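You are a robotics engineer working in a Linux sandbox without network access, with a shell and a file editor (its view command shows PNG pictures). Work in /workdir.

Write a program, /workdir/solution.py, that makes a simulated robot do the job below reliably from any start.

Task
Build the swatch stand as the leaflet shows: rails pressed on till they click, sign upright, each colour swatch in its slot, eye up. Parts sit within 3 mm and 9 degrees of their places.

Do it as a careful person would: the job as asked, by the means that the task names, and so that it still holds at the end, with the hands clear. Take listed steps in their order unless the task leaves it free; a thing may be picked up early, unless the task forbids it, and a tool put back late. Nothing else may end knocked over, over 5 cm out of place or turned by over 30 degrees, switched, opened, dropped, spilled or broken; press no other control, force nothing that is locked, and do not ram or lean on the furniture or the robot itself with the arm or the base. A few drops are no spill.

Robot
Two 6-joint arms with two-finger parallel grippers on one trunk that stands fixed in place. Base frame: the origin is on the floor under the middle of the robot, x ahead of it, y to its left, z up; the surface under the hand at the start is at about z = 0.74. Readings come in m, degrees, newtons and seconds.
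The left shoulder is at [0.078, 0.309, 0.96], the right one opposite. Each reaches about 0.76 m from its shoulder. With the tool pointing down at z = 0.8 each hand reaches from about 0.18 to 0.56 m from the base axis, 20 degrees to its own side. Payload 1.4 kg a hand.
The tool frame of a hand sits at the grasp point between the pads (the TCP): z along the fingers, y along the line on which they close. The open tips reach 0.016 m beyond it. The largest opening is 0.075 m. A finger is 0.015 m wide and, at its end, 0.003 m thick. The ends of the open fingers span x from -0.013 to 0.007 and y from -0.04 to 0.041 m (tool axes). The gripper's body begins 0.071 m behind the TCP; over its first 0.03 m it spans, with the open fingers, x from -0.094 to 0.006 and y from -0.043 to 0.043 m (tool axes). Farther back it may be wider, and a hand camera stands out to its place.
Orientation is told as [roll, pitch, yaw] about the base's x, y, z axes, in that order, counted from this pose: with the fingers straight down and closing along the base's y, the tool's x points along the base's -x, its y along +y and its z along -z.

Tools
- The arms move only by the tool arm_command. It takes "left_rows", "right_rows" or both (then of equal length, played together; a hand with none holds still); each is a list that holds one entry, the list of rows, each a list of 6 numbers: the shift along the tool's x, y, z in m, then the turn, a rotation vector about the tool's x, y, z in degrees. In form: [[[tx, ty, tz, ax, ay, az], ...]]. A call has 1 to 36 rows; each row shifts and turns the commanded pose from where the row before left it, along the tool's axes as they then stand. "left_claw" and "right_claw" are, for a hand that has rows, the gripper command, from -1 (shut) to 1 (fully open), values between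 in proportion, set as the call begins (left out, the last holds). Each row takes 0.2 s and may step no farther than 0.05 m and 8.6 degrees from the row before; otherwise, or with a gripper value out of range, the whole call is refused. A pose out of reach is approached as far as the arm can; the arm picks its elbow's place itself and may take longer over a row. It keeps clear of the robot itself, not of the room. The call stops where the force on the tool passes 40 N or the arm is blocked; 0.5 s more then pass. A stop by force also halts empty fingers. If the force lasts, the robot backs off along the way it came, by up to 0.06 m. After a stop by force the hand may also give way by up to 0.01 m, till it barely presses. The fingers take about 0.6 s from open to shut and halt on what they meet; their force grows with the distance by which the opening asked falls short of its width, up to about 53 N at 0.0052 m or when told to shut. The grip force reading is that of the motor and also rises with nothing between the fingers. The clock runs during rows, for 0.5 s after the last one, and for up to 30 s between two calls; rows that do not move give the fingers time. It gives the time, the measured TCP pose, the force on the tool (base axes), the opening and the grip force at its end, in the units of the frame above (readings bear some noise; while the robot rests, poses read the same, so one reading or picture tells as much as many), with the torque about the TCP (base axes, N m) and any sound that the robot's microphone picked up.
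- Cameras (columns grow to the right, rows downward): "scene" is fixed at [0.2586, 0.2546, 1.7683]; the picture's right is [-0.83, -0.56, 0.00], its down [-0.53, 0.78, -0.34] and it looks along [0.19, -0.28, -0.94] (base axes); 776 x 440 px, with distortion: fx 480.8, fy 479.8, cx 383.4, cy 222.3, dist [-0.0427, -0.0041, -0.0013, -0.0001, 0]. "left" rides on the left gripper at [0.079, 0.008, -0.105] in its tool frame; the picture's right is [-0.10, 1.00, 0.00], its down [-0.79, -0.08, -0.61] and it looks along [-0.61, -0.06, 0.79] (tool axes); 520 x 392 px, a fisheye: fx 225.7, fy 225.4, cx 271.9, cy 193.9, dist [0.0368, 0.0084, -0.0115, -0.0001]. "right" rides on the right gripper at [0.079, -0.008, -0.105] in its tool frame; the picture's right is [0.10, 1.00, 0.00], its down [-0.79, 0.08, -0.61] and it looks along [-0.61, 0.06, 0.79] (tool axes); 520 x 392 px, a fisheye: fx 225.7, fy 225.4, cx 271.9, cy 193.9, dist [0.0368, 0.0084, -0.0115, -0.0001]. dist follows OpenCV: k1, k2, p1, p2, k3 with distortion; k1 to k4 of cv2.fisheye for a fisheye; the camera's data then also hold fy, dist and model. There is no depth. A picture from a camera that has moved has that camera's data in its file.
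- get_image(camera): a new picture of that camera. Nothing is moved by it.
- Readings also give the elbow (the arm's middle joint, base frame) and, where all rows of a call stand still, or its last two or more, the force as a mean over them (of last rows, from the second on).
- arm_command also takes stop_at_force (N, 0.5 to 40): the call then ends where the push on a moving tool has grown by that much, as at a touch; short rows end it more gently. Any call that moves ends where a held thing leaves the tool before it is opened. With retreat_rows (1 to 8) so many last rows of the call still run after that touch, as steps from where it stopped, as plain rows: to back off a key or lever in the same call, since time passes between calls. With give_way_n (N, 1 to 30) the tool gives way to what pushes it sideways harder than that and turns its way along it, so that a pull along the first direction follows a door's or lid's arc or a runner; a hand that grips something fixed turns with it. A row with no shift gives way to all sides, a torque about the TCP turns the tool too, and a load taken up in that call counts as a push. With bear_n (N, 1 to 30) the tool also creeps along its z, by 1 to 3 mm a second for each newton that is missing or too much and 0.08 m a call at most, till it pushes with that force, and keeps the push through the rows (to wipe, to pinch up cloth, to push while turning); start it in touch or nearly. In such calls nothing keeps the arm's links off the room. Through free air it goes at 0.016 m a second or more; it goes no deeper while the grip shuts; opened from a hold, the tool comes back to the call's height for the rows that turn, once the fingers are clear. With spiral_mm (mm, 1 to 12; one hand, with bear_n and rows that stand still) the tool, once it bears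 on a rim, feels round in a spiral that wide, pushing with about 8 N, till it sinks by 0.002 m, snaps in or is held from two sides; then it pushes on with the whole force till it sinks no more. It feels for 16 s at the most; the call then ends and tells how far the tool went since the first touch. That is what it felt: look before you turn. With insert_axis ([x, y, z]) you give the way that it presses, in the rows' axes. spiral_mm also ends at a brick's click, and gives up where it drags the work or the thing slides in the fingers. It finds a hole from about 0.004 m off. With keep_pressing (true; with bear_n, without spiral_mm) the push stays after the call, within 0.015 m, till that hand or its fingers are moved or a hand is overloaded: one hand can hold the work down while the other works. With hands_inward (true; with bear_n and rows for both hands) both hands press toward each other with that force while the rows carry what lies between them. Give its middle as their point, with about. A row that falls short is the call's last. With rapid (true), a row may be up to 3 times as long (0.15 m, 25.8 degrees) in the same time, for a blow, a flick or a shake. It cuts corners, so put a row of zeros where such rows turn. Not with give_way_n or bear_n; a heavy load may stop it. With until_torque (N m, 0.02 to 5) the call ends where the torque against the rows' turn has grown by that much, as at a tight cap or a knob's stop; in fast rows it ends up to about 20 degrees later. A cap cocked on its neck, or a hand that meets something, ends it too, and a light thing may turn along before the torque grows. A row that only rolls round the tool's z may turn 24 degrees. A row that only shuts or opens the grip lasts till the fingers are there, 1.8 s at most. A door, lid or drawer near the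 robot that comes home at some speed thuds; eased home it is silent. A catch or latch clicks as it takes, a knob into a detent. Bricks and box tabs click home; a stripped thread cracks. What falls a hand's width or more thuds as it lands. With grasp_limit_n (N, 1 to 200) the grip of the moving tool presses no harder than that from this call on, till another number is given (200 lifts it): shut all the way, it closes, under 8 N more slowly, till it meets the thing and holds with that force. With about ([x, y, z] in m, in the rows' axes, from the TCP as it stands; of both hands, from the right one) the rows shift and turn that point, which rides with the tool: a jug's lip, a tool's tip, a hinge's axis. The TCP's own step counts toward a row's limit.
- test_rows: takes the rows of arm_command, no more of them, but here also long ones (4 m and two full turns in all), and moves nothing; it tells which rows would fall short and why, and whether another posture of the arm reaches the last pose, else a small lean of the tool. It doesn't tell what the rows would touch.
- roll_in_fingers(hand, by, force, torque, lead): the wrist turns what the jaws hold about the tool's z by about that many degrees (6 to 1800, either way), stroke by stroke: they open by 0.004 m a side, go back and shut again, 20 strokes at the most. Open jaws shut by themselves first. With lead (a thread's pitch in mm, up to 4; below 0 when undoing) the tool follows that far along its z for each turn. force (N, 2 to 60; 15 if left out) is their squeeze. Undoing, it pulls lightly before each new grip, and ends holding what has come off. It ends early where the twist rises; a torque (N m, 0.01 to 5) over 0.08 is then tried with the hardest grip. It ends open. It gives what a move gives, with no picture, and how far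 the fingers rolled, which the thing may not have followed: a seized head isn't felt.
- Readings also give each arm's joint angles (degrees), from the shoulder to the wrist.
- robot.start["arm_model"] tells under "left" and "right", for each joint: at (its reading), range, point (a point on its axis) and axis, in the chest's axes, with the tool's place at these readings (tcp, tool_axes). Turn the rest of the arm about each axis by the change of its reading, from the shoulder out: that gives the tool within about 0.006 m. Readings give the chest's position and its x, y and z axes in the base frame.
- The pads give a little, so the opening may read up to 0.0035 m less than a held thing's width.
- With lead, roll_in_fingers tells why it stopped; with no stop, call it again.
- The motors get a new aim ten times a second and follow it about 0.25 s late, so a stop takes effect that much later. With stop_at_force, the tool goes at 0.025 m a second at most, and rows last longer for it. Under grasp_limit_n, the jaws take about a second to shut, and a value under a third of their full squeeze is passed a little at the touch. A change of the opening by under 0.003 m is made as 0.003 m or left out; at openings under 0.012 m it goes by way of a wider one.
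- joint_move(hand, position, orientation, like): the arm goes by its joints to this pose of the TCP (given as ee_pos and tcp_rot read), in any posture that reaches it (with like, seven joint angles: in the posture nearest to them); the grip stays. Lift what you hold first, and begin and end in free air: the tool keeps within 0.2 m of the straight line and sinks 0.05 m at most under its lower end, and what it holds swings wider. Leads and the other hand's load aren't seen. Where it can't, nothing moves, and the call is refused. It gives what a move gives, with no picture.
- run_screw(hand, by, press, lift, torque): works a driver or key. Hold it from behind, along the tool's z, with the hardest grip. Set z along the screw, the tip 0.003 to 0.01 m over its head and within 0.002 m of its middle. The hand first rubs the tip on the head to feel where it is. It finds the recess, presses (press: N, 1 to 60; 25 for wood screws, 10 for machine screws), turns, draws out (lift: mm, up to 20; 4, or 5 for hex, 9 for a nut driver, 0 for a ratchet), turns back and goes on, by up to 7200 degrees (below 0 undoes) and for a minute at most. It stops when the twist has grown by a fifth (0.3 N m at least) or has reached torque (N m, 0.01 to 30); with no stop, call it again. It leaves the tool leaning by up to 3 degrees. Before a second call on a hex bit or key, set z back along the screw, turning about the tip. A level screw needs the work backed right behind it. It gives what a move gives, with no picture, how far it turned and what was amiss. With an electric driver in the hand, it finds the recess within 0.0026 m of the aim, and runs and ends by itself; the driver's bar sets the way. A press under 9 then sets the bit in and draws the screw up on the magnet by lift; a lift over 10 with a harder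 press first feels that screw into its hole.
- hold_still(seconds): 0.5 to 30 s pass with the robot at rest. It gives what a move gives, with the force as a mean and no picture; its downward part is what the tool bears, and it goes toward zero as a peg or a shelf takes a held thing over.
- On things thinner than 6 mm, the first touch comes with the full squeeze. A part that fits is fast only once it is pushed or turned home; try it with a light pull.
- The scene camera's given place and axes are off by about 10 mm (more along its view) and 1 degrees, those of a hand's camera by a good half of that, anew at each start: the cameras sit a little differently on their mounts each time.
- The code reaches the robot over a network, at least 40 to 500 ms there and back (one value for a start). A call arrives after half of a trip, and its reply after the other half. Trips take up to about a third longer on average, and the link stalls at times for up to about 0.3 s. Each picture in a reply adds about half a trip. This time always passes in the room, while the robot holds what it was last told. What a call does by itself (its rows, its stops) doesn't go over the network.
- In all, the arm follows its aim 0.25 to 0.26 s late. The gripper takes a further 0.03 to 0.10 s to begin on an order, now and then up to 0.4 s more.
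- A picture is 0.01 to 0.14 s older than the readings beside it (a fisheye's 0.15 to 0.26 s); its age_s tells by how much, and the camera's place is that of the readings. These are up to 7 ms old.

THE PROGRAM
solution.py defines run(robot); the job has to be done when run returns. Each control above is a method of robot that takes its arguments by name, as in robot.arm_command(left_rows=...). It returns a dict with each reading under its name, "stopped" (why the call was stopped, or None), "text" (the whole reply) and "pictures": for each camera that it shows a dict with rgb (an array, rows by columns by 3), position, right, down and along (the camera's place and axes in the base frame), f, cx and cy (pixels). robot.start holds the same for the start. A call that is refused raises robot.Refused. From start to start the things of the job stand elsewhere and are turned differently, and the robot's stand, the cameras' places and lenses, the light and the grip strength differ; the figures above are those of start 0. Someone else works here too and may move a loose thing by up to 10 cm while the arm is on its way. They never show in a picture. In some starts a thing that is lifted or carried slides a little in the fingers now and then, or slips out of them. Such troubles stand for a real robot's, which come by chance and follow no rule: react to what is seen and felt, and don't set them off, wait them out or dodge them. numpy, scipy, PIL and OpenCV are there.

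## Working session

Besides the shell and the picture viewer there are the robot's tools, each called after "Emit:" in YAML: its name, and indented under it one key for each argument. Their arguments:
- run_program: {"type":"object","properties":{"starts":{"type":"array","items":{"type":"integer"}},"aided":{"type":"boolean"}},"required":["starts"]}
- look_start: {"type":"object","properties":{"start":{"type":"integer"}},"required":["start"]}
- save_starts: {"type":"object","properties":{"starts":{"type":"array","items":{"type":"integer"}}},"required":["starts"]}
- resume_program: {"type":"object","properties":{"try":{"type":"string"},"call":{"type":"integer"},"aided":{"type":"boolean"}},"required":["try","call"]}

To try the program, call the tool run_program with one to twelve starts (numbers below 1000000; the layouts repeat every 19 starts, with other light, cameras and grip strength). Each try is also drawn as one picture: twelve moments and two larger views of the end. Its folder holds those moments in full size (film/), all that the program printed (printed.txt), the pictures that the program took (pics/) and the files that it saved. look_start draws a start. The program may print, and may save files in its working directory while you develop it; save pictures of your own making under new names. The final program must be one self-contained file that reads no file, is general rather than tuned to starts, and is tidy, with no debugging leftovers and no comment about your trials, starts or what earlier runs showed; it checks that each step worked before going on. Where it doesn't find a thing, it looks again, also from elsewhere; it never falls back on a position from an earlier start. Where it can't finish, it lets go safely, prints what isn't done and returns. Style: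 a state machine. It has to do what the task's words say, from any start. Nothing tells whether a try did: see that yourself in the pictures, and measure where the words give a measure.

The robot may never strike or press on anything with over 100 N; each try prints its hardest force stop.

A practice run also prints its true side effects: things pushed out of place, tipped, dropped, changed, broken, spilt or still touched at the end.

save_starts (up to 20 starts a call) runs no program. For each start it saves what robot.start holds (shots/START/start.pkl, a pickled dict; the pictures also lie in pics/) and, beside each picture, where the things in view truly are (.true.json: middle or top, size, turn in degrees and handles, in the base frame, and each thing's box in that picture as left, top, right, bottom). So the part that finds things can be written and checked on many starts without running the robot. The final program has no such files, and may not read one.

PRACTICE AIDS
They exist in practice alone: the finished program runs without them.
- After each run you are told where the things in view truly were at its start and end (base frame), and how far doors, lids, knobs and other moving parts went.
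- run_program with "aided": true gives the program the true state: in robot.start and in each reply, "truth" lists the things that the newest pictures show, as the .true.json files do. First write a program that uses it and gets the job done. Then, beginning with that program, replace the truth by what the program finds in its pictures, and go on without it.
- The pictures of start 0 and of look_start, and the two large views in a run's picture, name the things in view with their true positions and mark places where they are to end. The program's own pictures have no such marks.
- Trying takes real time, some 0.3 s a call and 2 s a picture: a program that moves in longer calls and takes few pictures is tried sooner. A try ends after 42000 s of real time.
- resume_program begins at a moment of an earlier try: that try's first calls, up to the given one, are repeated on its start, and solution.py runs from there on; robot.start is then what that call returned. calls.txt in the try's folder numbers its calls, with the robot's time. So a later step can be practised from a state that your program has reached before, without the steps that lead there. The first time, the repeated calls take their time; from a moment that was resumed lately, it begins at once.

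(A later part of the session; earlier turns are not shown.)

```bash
        rest, width, height = rest_frame(part)
        best, things = None, self.scene + self.unseen
        for (cost, x, bite, yaw, lean, tilt), arm in product(self.grasps(part), self.arms):
            if cost >= least:
                break
            grasp = Grasp(arm, part, rest @ tips_at((x, 0, height - bite - width / 2 * abs(rx(tilt)[2, 1])), yaw, lean, tilt),
                          rest[:3, :3] @ rz(yaw) @ rx(tilt) @ UP, width, bite < 7 or abs(x) > 30 and not lying(part))
            way = [grasp.before(step) for step in (0, 10, 25)]
            if min(arm.room(way[0]), arm.room(way[2])) < 3 or not self.serves(grasp):
                continue
            for opening in np.minimum(width + np.array([16, 10, 24]), 75):
                gap = min(clearance(apply(T, gripper_points(opening)), things) for T in way)
                total = cost + 4 * max(0, 2.5 - gap) ** 2 + 0.2 * max(0, 6 - gap) + max(0, 3 - arm.room(way[0]) / 10)
                if gap > 0 and total < least:
                    best, least, grasp.opening, grasp.cost = grasp, total, opening, total
                    self.info = (x, bite, yaw, lean, tilt, gap)
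        return best

    def close_in(self, grasp, far=60):
        """Brings the open jaws around a part, guided by pictures."""
        arm, part = grasp.arm, grasp.part
        self.travel(arm, self.within_reach(arm, grasp.before(far)), grasp.opening)
        for step, within in ((25, 2.5), (0, 1.5), (None, None)):
            if not self.observe(arm, part) and part.kind in ("rail", "plinth"):
                raise Trouble(f"the {part.name} is not where it was", part)
            if step == 0:
                self.settle(arm, grasp.before(25), 2.5, 1)
            if step is not None:
                self.move(arm, grasp.before(step), pace=10 + step)
        self.settle(arm, grasp.before(0), 1.5, 2)

    def shut(self, grasp):
        self.grip(grasp.arm, 0)
        if not grasp.width - 3 < grasp.arm.opening < grasp.width + 6:
            self.grip(grasp.arm, grasp.opening)
            raise Trouble(f"the {grasp.part.name} is not between the fingers", grasp.part)

    def take(self, grasp):
        """Shuts the jaws, which sets the part's faces along their own."""
        arm, part = grasp.arm, grasp.part
        self.shut(grasp)
        T = inv(arm.T) @ part.T
        face = T[:3, np.abs(T[1, :3]).argmax()]
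        turn = Rotation.align_vectors([(0, 1, 0)], [face * np.sign(face[1])])[0].as_matrix()
        T = shifted(pose(rotation=turn) @ shifted(T, -TIPS), TIPS)
        T[1, 3] -= apply(T, (0, 0, part.height / 2))[1]
        part.put(arm, T, IN_JAWS)
        arm.held, arm.grip_width = part, grasp.width

    def let_go(self, arm, holder, sigma):
        part, arm.held = arm.held, None
        part.put(holder, inv(holder.T) @ part.T if holder else part.T, sigma)
        self.grip(arm, min(arm.grip_width + 14, 75))

    def pick(self):
        part, self.placing = self.todo[0], False
        grasp = self.plan_grasp(part)
        if not grasp:
            raise Trouble("there is no way to take the " + part.name, part)
        self.note("grasp", part.name, grasp.cost, grasp.arm.name, grasp.opening, np.round(self.info, 1))
        arm = self.arm = grasp.arm
        self.park(self.other(arm))
        self.close_in(grasp)
        self.take(grasp)
        if grasp.poor:
            return self.pull_free
        start = arm.T
        self.move(arm, self.within_reach(arm, shifted(start, 18 * UP)), pace=6, free=False, rest=0)
        self.move(arm, self.within_reach(arm, shifted(start, 65 * UP)), rest=1)
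        return self.next_part

    def pull_free(self):
        """Slides a rail that is hemmed in to where the fingers have room beside it."""
        arm, part = self.arm, self.arm.held
        held, start, things = part.mean, part.T, self.obstacles(arm)
        foot = apply(start @ rest_frame(part)[0], [(x, y * rest_frame(part)[1], 5) for x in np.linspace(-99, 99, 23) for y in (-0.5, 0.5)])
        least, shift, part.parent = np.inf, np.zeros(3), None
        for step in sorted(grid(20, 30, 20, 10, rz(yaw_of(start))), key=np.linalg.norm)[1:]:
            if arm.room(shifted(arm.T, step)) > 2 and min(side_room(foot + step * share, things) for share in (0.5, 1)) > 2:
                part.mean = shifted(start, step)
                grasp = self.plan_grasp(part, least - 1)
                if grasp:
                    least, shift = grasp.cost, step
        part.parent, part.mean = arm, held
        self.note("pull", shift, least)
        self.move(arm, shifted(arm.T, shift), pace=6, free=False)
        self.let_go(arm, None, ON_LEVEL)
        self.move(arm, self.within_reach(arm, shifted(arm.T, 50 * UP)))
        self.observe(arm, part)
        return self.pick

    def hand_over(self):
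        """Turns a rail that lay on its side halfway up and lets the other hand take it by its faces."""
        giver, taker, rail = self.arm, self.other(self.arm), self.arm.held
        along = np.sign(rail.mean[0, 0])
        place = pose((HAND_OVER_X, 0, HAND_OVER_Z), rx(45 * giver.side) @ rz(180 if along > 0 else 0))
        self.travel(giver, place @ inv(rail.mean))
        self.observe(giver, rail)
        grasp = Grasp(taker, rail, tips_at((8 * along, 0, rail.height - min(rail.height - 3, 20)), 180 if along > 0 else 0, LEAN), UP, rail.width, False)
        grasp.opening = rail.width + 20
        self.close_in(grasp, 70)
        self.take(grasp)
        giver.held = None
        self.grip(giver, min(giver.grip_width + 24, 75))
        self.move(giver, giver.T @ pose((0, 0, -40)), giver.T @ pose((0, 0, -90)), pace=15)
        self.park(giver)
        self.observe(taker, rail)
        return self.next_part

    # ------------------------------------------------------------ placing parts

    def over_seat(self, part, height):
        """The tool pose that holds a part this far above its seat."""
        return part.holder.T @ shifted(part.seat, height * UP) @ inv(part.mean)

    def offset(self, part):
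        """Shift (mm) and turn (degrees) of a part from its seat, in its holder's axes."""
        step = difference(part.seat, inv(part.holder.T) @ part.T)
        return np.r_[step[:3], np.degrees(step[3:])]

    def carry(self):
        """Brings a part over its seat, while the other hand watches how it sits in the fingers."""
        arm, part, self.placing = self.arm, self.arm.held, True
        if part is not self.sign and self.over_seat(part, 0)[0, 0] > 0:
            part.mean = part.mean @ pose(rotation=rz(180))
        watcher = self.other(arm)
        self.travel(arm, self.over_seat(part, part.depth + 55))
        self.travel(watcher, watching(apply(part.T, (0, 0, 20)), watcher.side), 0)
        seen = self.observe(watcher, part)
        self.observe(arm, part)
        self.move(arm, self.over_seat(part, part.depth + 15))
        seen += self.observe(watcher, part)
        self.observe(arm, part)
        if not seen and self.troubles < 2:
            raise Trouble(f"the {part.name} is not to be seen in the fingers")
        return self.insert

    def insert(self):
        arm, part = self.arm, self.arm.held
        self.clicks = 0
        self.move(arm, self.over_seat(part, part.depth + 4))
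        self.observe(arm, part)
        self.note("off", self.offset(part))
        self.settle(arm, self.over_seat(part, part.depth + 4), 1.2, 2)
        self.move(arm, self.over_seat(part, 0), pace=3, free=False)
        self.note("in", self.offset(part))
        return self.feel

    def feel(self):
        """Circles and twists a part that stands on the rim, at one spot after the other, till it sinks in."""
        arm, part = self.arm, self.arm.held
        rim, spots = self.offset(part)[2], list(FEELING_SPOTS)
        while (here := self.offset(part))[2] > part.depth - 5.5:
            if not spots:
                raise Trouble(f"the {part.name} does not go in")
            spot = spots.pop(0)
            middle = np.r_[here[:2] if here[2] < min(rim - 0.8, part.depth - 2) else spot, min(here[2], part.depth)]
            way = [pose(middle + 2 * rz(angle)[:, 1], rz(2 * np.sin(np.radians(1.5 * angle)))) for angle in range(0, 481, 30)]
            self.move(arm, *[part.holder.T @ part.seat @ T @ inv(part.mean) for T in (*way, pose(middle))], load=4.5)
            self.note("felt", spot, self.offset(part))
        return self.press if part.kind == "rail" else self.release

    def press(self):
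        for force in (29, 37):
            if not self.clicks:
                self.push(self.arm, [*np.linspace(5, force, 7), force, force, force / 2, 2])
        if not self.clicks:
            raise Trouble(f"the {self.arm.held.name} does not click")
        return self.release

    def release(self):
        arm, part = self.arm, self.arm.held
        self.plinth.loosen(PUSHED)
        self.move(arm, shifted(arm.T, -self.offset(part)[2] * UP), free=False)
        self.note("let go", self.offset(part))
        self.let_go(arm, part.holder, IN_SLOT)
        part.put(part.holder, part.seat, CLICKED if part.kind == "rail" else LET_GO)
        self.move(arm, shifted(arm.T, 45 * UP), pace=15)
        return self.check

    def in_place(self, part):
        """Looks at a part from the stand's front."""
        left = self.arms[0]
        T = watching(apply(part.T, (0, 0, min(part.height, 45))), left.side)
        if distance(left.T, T)[0] > 25:
            self.travel(left, T, 0)
        seen, offset = self.observe(left, part), self.offset(part)
        self.note("left", seen, offset)
        return seen and np.all(np.abs(offset) < (2.5, 2.5, 4, 8.5, 5, 5))

    def check(self):
        part = self.todo[0]
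        if not self.in_place(part):
            raise Trouble(f"the {part.name} is not in its place", part)
        self.done.append(self.todo.pop(0))
        self.troubles = 0
        return self.next_part

    # ------------------------------------------------------------ ending and recovering

    def inspect(self):
        """Looks at every loose part of the finished stand once more."""
        self.park(self.arms[1])
        for part in sorted((part for part in self.done if part.kind != "rail"), key=lambda part: part.seat[0, 3]):
            part.put(part.holder, part.seat, LET_GO)
            if not self.in_place(part):
                self.done.remove(part)
                self.todo.append(part)
                raise Trouble(f"the {part.name} has left its place", part)
        return self.finish

    def finish(self):
        for arm in self.arms:
            self.park(arm)
        print("Not done: " + ", ".join(part.name for part in self.todo) if self.todo else "The stand is built.")

    def back_off(self):
        """Gets both hands clear; what they hold stays in them."""
        for arm in sorted(self.arms, key=lambda arm: bool(arm.held)):
            if arm.held:
                self.move(arm, self.within_reach(arm, shifted(arm.T, 50 * UP)), pace=15)
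            elif clearance(apply(arm.T, gripper_points(round(arm.opening))), self.scene) < 20:
                self.move(arm, self.within_reach(arm, shifted(arm.T, -50 * arm.T[:3, 2])), pace=15)
            self.park(arm)
        return self.search if self.todo else self.find_trays

    def note(self, *words):
        pass

    def step(self, state):
        return state()

    def run(self, state=None):
        state = state or self.calibrate
        while state:
            try:
                state = self.step(state)
            except Trouble as trouble:
                self.note("TROUBLE", trouble)
                self.troubles += 1
                if trouble.lost and trouble.lost.parent not in self.arms and trouble.lost not in self.lost:
                    self.lost.append(trouble.lost)
                state = self.back_off if self.troubles <= PATIENCE else self.finish if self.troubles == PATIENCE + 1 else None
E
sed -i 's/self.arm, self.troubles, self.draws = None, 0, 0/self.arm, self.troubles, self.draws, self.placing = None, 0, 0, False/' src/c_job.py
python3 - <<'E'
s=open('/workdir/dev/devw.py').read()
old=s[s.index('def hunt(views'):s.index('class Dev(Job)')]
new='''def hunt(views,body,scene,*a,**k):
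    depth[0]+=1
    try: q=_hunt(views,body,scene,*a,**k)
    finally: depth[0]-=1
    if q: say('   hunt',N[0],body.name,q,body.T[:3,3],yaw_of(body.T),'up',body.T[:3,2])
    if q:
        for v in views[:1] if len(views)==1 or body.holder else []: overlay(v,Marks.on_bodies(v,[body],list({*scene,body})),body.name,q)
    return q
for m in(a_base,b_rig,c_job): m.fit=fit;m.choose=hunt
'''
s=s.replace(old,new).replace("_hunt=a_base.hunt","_hunt=a_base.choose")
s=s.replace("""        return super().step(state)
""","""        if state.__name__=='back_off' and s.todo and SKIP and s.troubles>=SKIP and not any(a.held for a in s.arms) and s.todo[0].kind=='swatch':
            p=s.todo.pop(0);s.troubles=0;say('  # SKIP',p.name);s.lost=[t for t in s.lost if t is not p];s.scene.remove(p)
            if not s.todo: return s.finish
        return super().step(state)
""").replace("N=[0];","SKIP=3;N=[0];")
open('/workdir/dev/devw.py','w').write(s)
s=open('/workdir/dev/rp.py').read()
s=s.replace("m.hunt=devw._hunt","m.choose=devw._hunt")
open('/workdir/dev/rp.py','w').write(s)
s=open('/workdir/dev/sm.py').read()
s=s.replace("        elif 'stopped' in l","        elif '# located' in l: line+=' loc '+' '.join(l.split()[2:5])\n        elif '# SKIP' in l: line+=' SKIP'\n        elif '# plan' in l: line+=' draw'\n        elif 'stopped' in l")
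s=s.replace("line+=' |'+' '.join(re.findall(r'-?[\\d.]+',l))","w=re.findall(r'-?[\\d.]+',l);line+=f' |{w[0]} z{w[3]} r{w[4]}' if st!='inspect' else f' i{w[0][1:]}/{w[3]}'")
s=s.replace("line+=' in'+''.join(f' {x}' for x in re.findall(r'-?[\\d.]+',l)[:3])","line+=' in'+re.findall(r'-?[\\d.]+',l)[2]")
s=s.replace('line+=f"\\n {n} {w[2]','line+=f" ; {n} {w[2]')
s=s.replace("        elif '# off' in l: line+='.'\n","")
open('/workdir/dev/sm.py','w').write(s)
s=open('/workdir/dev/fake.py').read()
s=s.replace("ins=((p>b.low-1)&(p<b.high+1)).all(1)","ins=((p>b.low[:,:3]-1)&(p<b.high[:,:3]+1)).all(1)").replace("c=apply(L,(b.low.min(0)+b.high.max(0))/2)","c=apply(L,(b.low.min(0)+b.high.max(0))[:3]/2)")
open('/workdir/dev/fake.py','w').write(s)
E
cd dev; (timeout 560 python3 fake.py 4 &  timeout 560 python3 fake.py 13; wait); python3 sm.py fake_start4;  python3 sm.py fake_start13
```

```text
The stand is built.
calls 872
** fake_start4
 draw ; 44 lowR l in-0.1 <snap> |0.94 z-0.4 r0.1 ; 69 middR r in0. <snap> |0.9 z-0.6 r0.2 ; 108 highR l in-0.2 <snap> |0.96 z-0.2 r0.3 ; 134 whit r in-0.3 |0.75 z1.2 r-0.6 ; 159 grey l in-0.2 |0.87 z-0.2 r1. ; 184 brow r in-0. |0.91 z-1. r1.1 ; 210 blac r in-0. |0.92 z-1.3 r0.1 ; 237 gree r in-8.2 |0.9 z0.7 r-8.5 !262 check: the green swatch is not in its place! loc green swatch 0.79 draw !272 draw_plinth: the plinth did not come along! loc plinth 0.0 [325.1 loc plinth 0.66 [331.5 draw !300 draw_plinth: the plinth did not come along! SKIP loc plinth 0.0 [324.8 loc plinth 0.0 [324.8 loc plinth 0.0 [324.8 loc plinth 0.0 [324.8 loc plinth 0.0 [324.8 loc plinth 0.0 [324.8 loc plinth 0.0 [324.8 !312 search: the plinth is not to be seen! loc plinth 0.0 [324.8 loc plinth 0.0 [324.8 loc plinth 0.0 [324.8 loc plinth 0.0 [324.8 loc plinth 0.0 [324.8 loc plinth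 0.0 [324.8 loc plinth 0.0 [324.8 !367 search: the plinth is not to be seen! loc plinth 0.0 [324.8 loc plinth 0.0 [324.8 loc plinth 0.0 [324.8 loc plinth 0.0 [324.8 loc plinth 0.0 [324.8 loc plinth 0.0 [324.8 loc plinth 0.0 [324.8 !422 search: the plinth is not to be seen! SKIP
** fake_start13
 draw ; 42 lowR l in-0.3 <snap> |0.93 z-0.5 r0. ; 71 middR r in-0.2 <snap> |0.98 z0.3 r0.1 ; 97 highR l in-0.2 <snap> |0.9 z-0.7 r0.3 ; 123 whit r in-0.2 |0.83 z0.9 r-1.2 ; 148 grey l in-0.2 |0.87 z0.4 r1. ; 173 brow r in-0.1 |0.9 z0.3 r0.8 ; 199 blac r in-0.1 |0.91 z-0.6 r-0.4 ; 226 gree r in-8.9 |0.88 z0.1 r-7. !251 check: the green swatch is not in its place! loc green swatch 0.79 ; 261 gree l in-0.3 |0.89 z0.3 r0.3 ; 285 teal l in-0.4 |0.9 z0.2 r-0.4 ; 310 blue l in-0.3 |0.91 z-0.1 r1.3 ; 335 purp l in-0.1 |0.91 z-0.3 r0.4 ; 360 red r in-8.7 |0.0 z0. r0. !385 check: the red swatch is not in its place! loc red swatch 0.0 loc red swatch 0.0 loc red swatch 0.0 loc red swatch 0.0 loc red swatch 0.0 loc red swatch 0.0 loc red swatch 0.0 !390 search: the red swatch is not to be seen! loc red swatch 0.0 loc red swatch 0.0 loc red swatch 0.0 loc red swatch 0.0 loc red swatch 0.0 loc red swatch 0.0 loc red swatch 0.0 !443 search: the red swatch is not to be seen! SKIP ; 496 oran l in-0.5 |0.75 z1. r-0.6 ; 522 yell l in-0.4 |0.91 z-0.1 r-0.3 ; 549 pink r in-0.3 |0.88 z-0.4 r-0.2 ; 575 sign r in-0.5 |0.0 z0. r0. !599 check: the sign is not in its place! loc sign 0.95 [334.2 ; 611 sign r in-0.4 |0.0 z0. r0. !634 check: the sign is not in its place! loc sign 0.95 [335.3 ; 646 sign r in-0.3 |0.0 z0. r0. !669 check: the sign is not in its place! loc sign 0.95 [335.1 ; 681 sign r in-0.3 |0.0 z0. r0. !703 check: the sign is not in its place! loc sign 0.94 [334.4 ; 715 sign r in-0.3 |0.0 z0. r0.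 !737 check: the sign is not in its place! loc sign 0.95 [335.2 ; 749 sign r in-0.3 |0.0 z0. r0. !771 check: the sign is not in its place! loc sign 0.95 [334. ; 783 sign r in-0.3 |0.0 z0. r0. !807 check: the sign is not in its place! loc sign 0.95 [333.1 ; 819 sign r in-0.4 |0.51 z-0.1 r-0.8 i.82/0.9 i.85/-0.4 i.85/-0.6 i.59/1.4 i.72/0.8 i.5/-0.1 i.89/-0.2 i.9/-0.2 i.91/-0. i.92/-0.8 i.91/-0.3 i.88/-0.4
end 872 t 871.0 cpu 216.52 plinth [334.5  34.6 740.1] 179.97
```

```bash
cd /workdir; ls; ls src dev runs | head -100; wc -l src/*.py dev/*.py; cat solution.py
```

```text
dev
k0.py
mont.py
pics
runs
shots
solution.py
src
start0
v
dev:
__pycache__
b1.py
b2.py
b3.py
cal0.py
cal15.pkl
devw.py
fake.py
fing.pkl
g1.py
g2.py
g3.py
g4.py
g5.py
g6.py
g7.py
g8.py
h0.py
k1.py
k2.py
kin.py
lm.py
marks.pk
o1.py
o2.py
o3.py
pv.py
q1.py
q2.py
q3.py
q4.py
q5.py
rp.py
say.txt
sm.py
t1.py
t2.py
t3.py
t4.py
t5.py
t6.py
t7.py
t8.py
t9.py
vis0.py
vis1.py
w1.py
w2.py
z.py

runs:
002_start1
003_start0
004_start0
004_start15
005_start1
005_start12
005_start17
005_start3
005_start4
005_start8
006_start0
006_start12
006_start4
006_start7
007_start12
007_start4
007_start7
008_start12
008_start4
008_start7
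009_start0
009_start1
009_start11
009_start17
009_start3
009_start4
009_start8
009_start9
010_start0
011_start0
012_start0
013_start0
014_start0
014_start17
014_start3
014_start4
015_start3
016_start3
017_start3
018_start0
018_start17
018_start3
018_start4
019_start0
019_start17
019_start3
019_start4
fake_start0
   851 src/a_base.py
   226 src/b_rig.py
   598 src/c_job.py
    16 dev/b1.py
    10 dev/b2.py
    31 dev/b3.py
    78 dev/cal0.py
    85 dev/devw.py
    90 dev/fake.py
    23 dev/g1.py
    32 dev/g2.py
    11 dev/g3.py
    10 dev/g4.py
    35 dev/g5.py
    12 dev/g6.py
    15 dev/g7.py
    12 dev/g8.py
    38 dev/h0.py
    25 dev/k1.py
    12 dev/k2.py
    33 dev/kin.py
    16 dev/lm.py
    11 dev/o1.py
    24 dev/o2.py
    32 dev/o3.py
    30 dev/pv.py
    18 dev/q1.py
    13 dev/q2.py
     8 dev/q3.py
    10 dev/q4.py
    18 dev/q5.py
    56 dev/rp.py
    19 dev/sm.py
    14 dev/t1.py
    15 dev/t2.py
    63 dev/t3.py
    62 dev/t4.py
    26 dev/t5.py
     8 dev/t6.py
    14 dev/t7.py
    51 dev/t8.py
    10 dev/t9.py
    37 dev/vis0.py
   121 dev/vis1.py
    16 dev/w1.py
    14 dev/w2.py
    11 dev/z.py
  2960 total
import sys;sys.path.insert(0,'/workdir/dev')
from devw import run
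```

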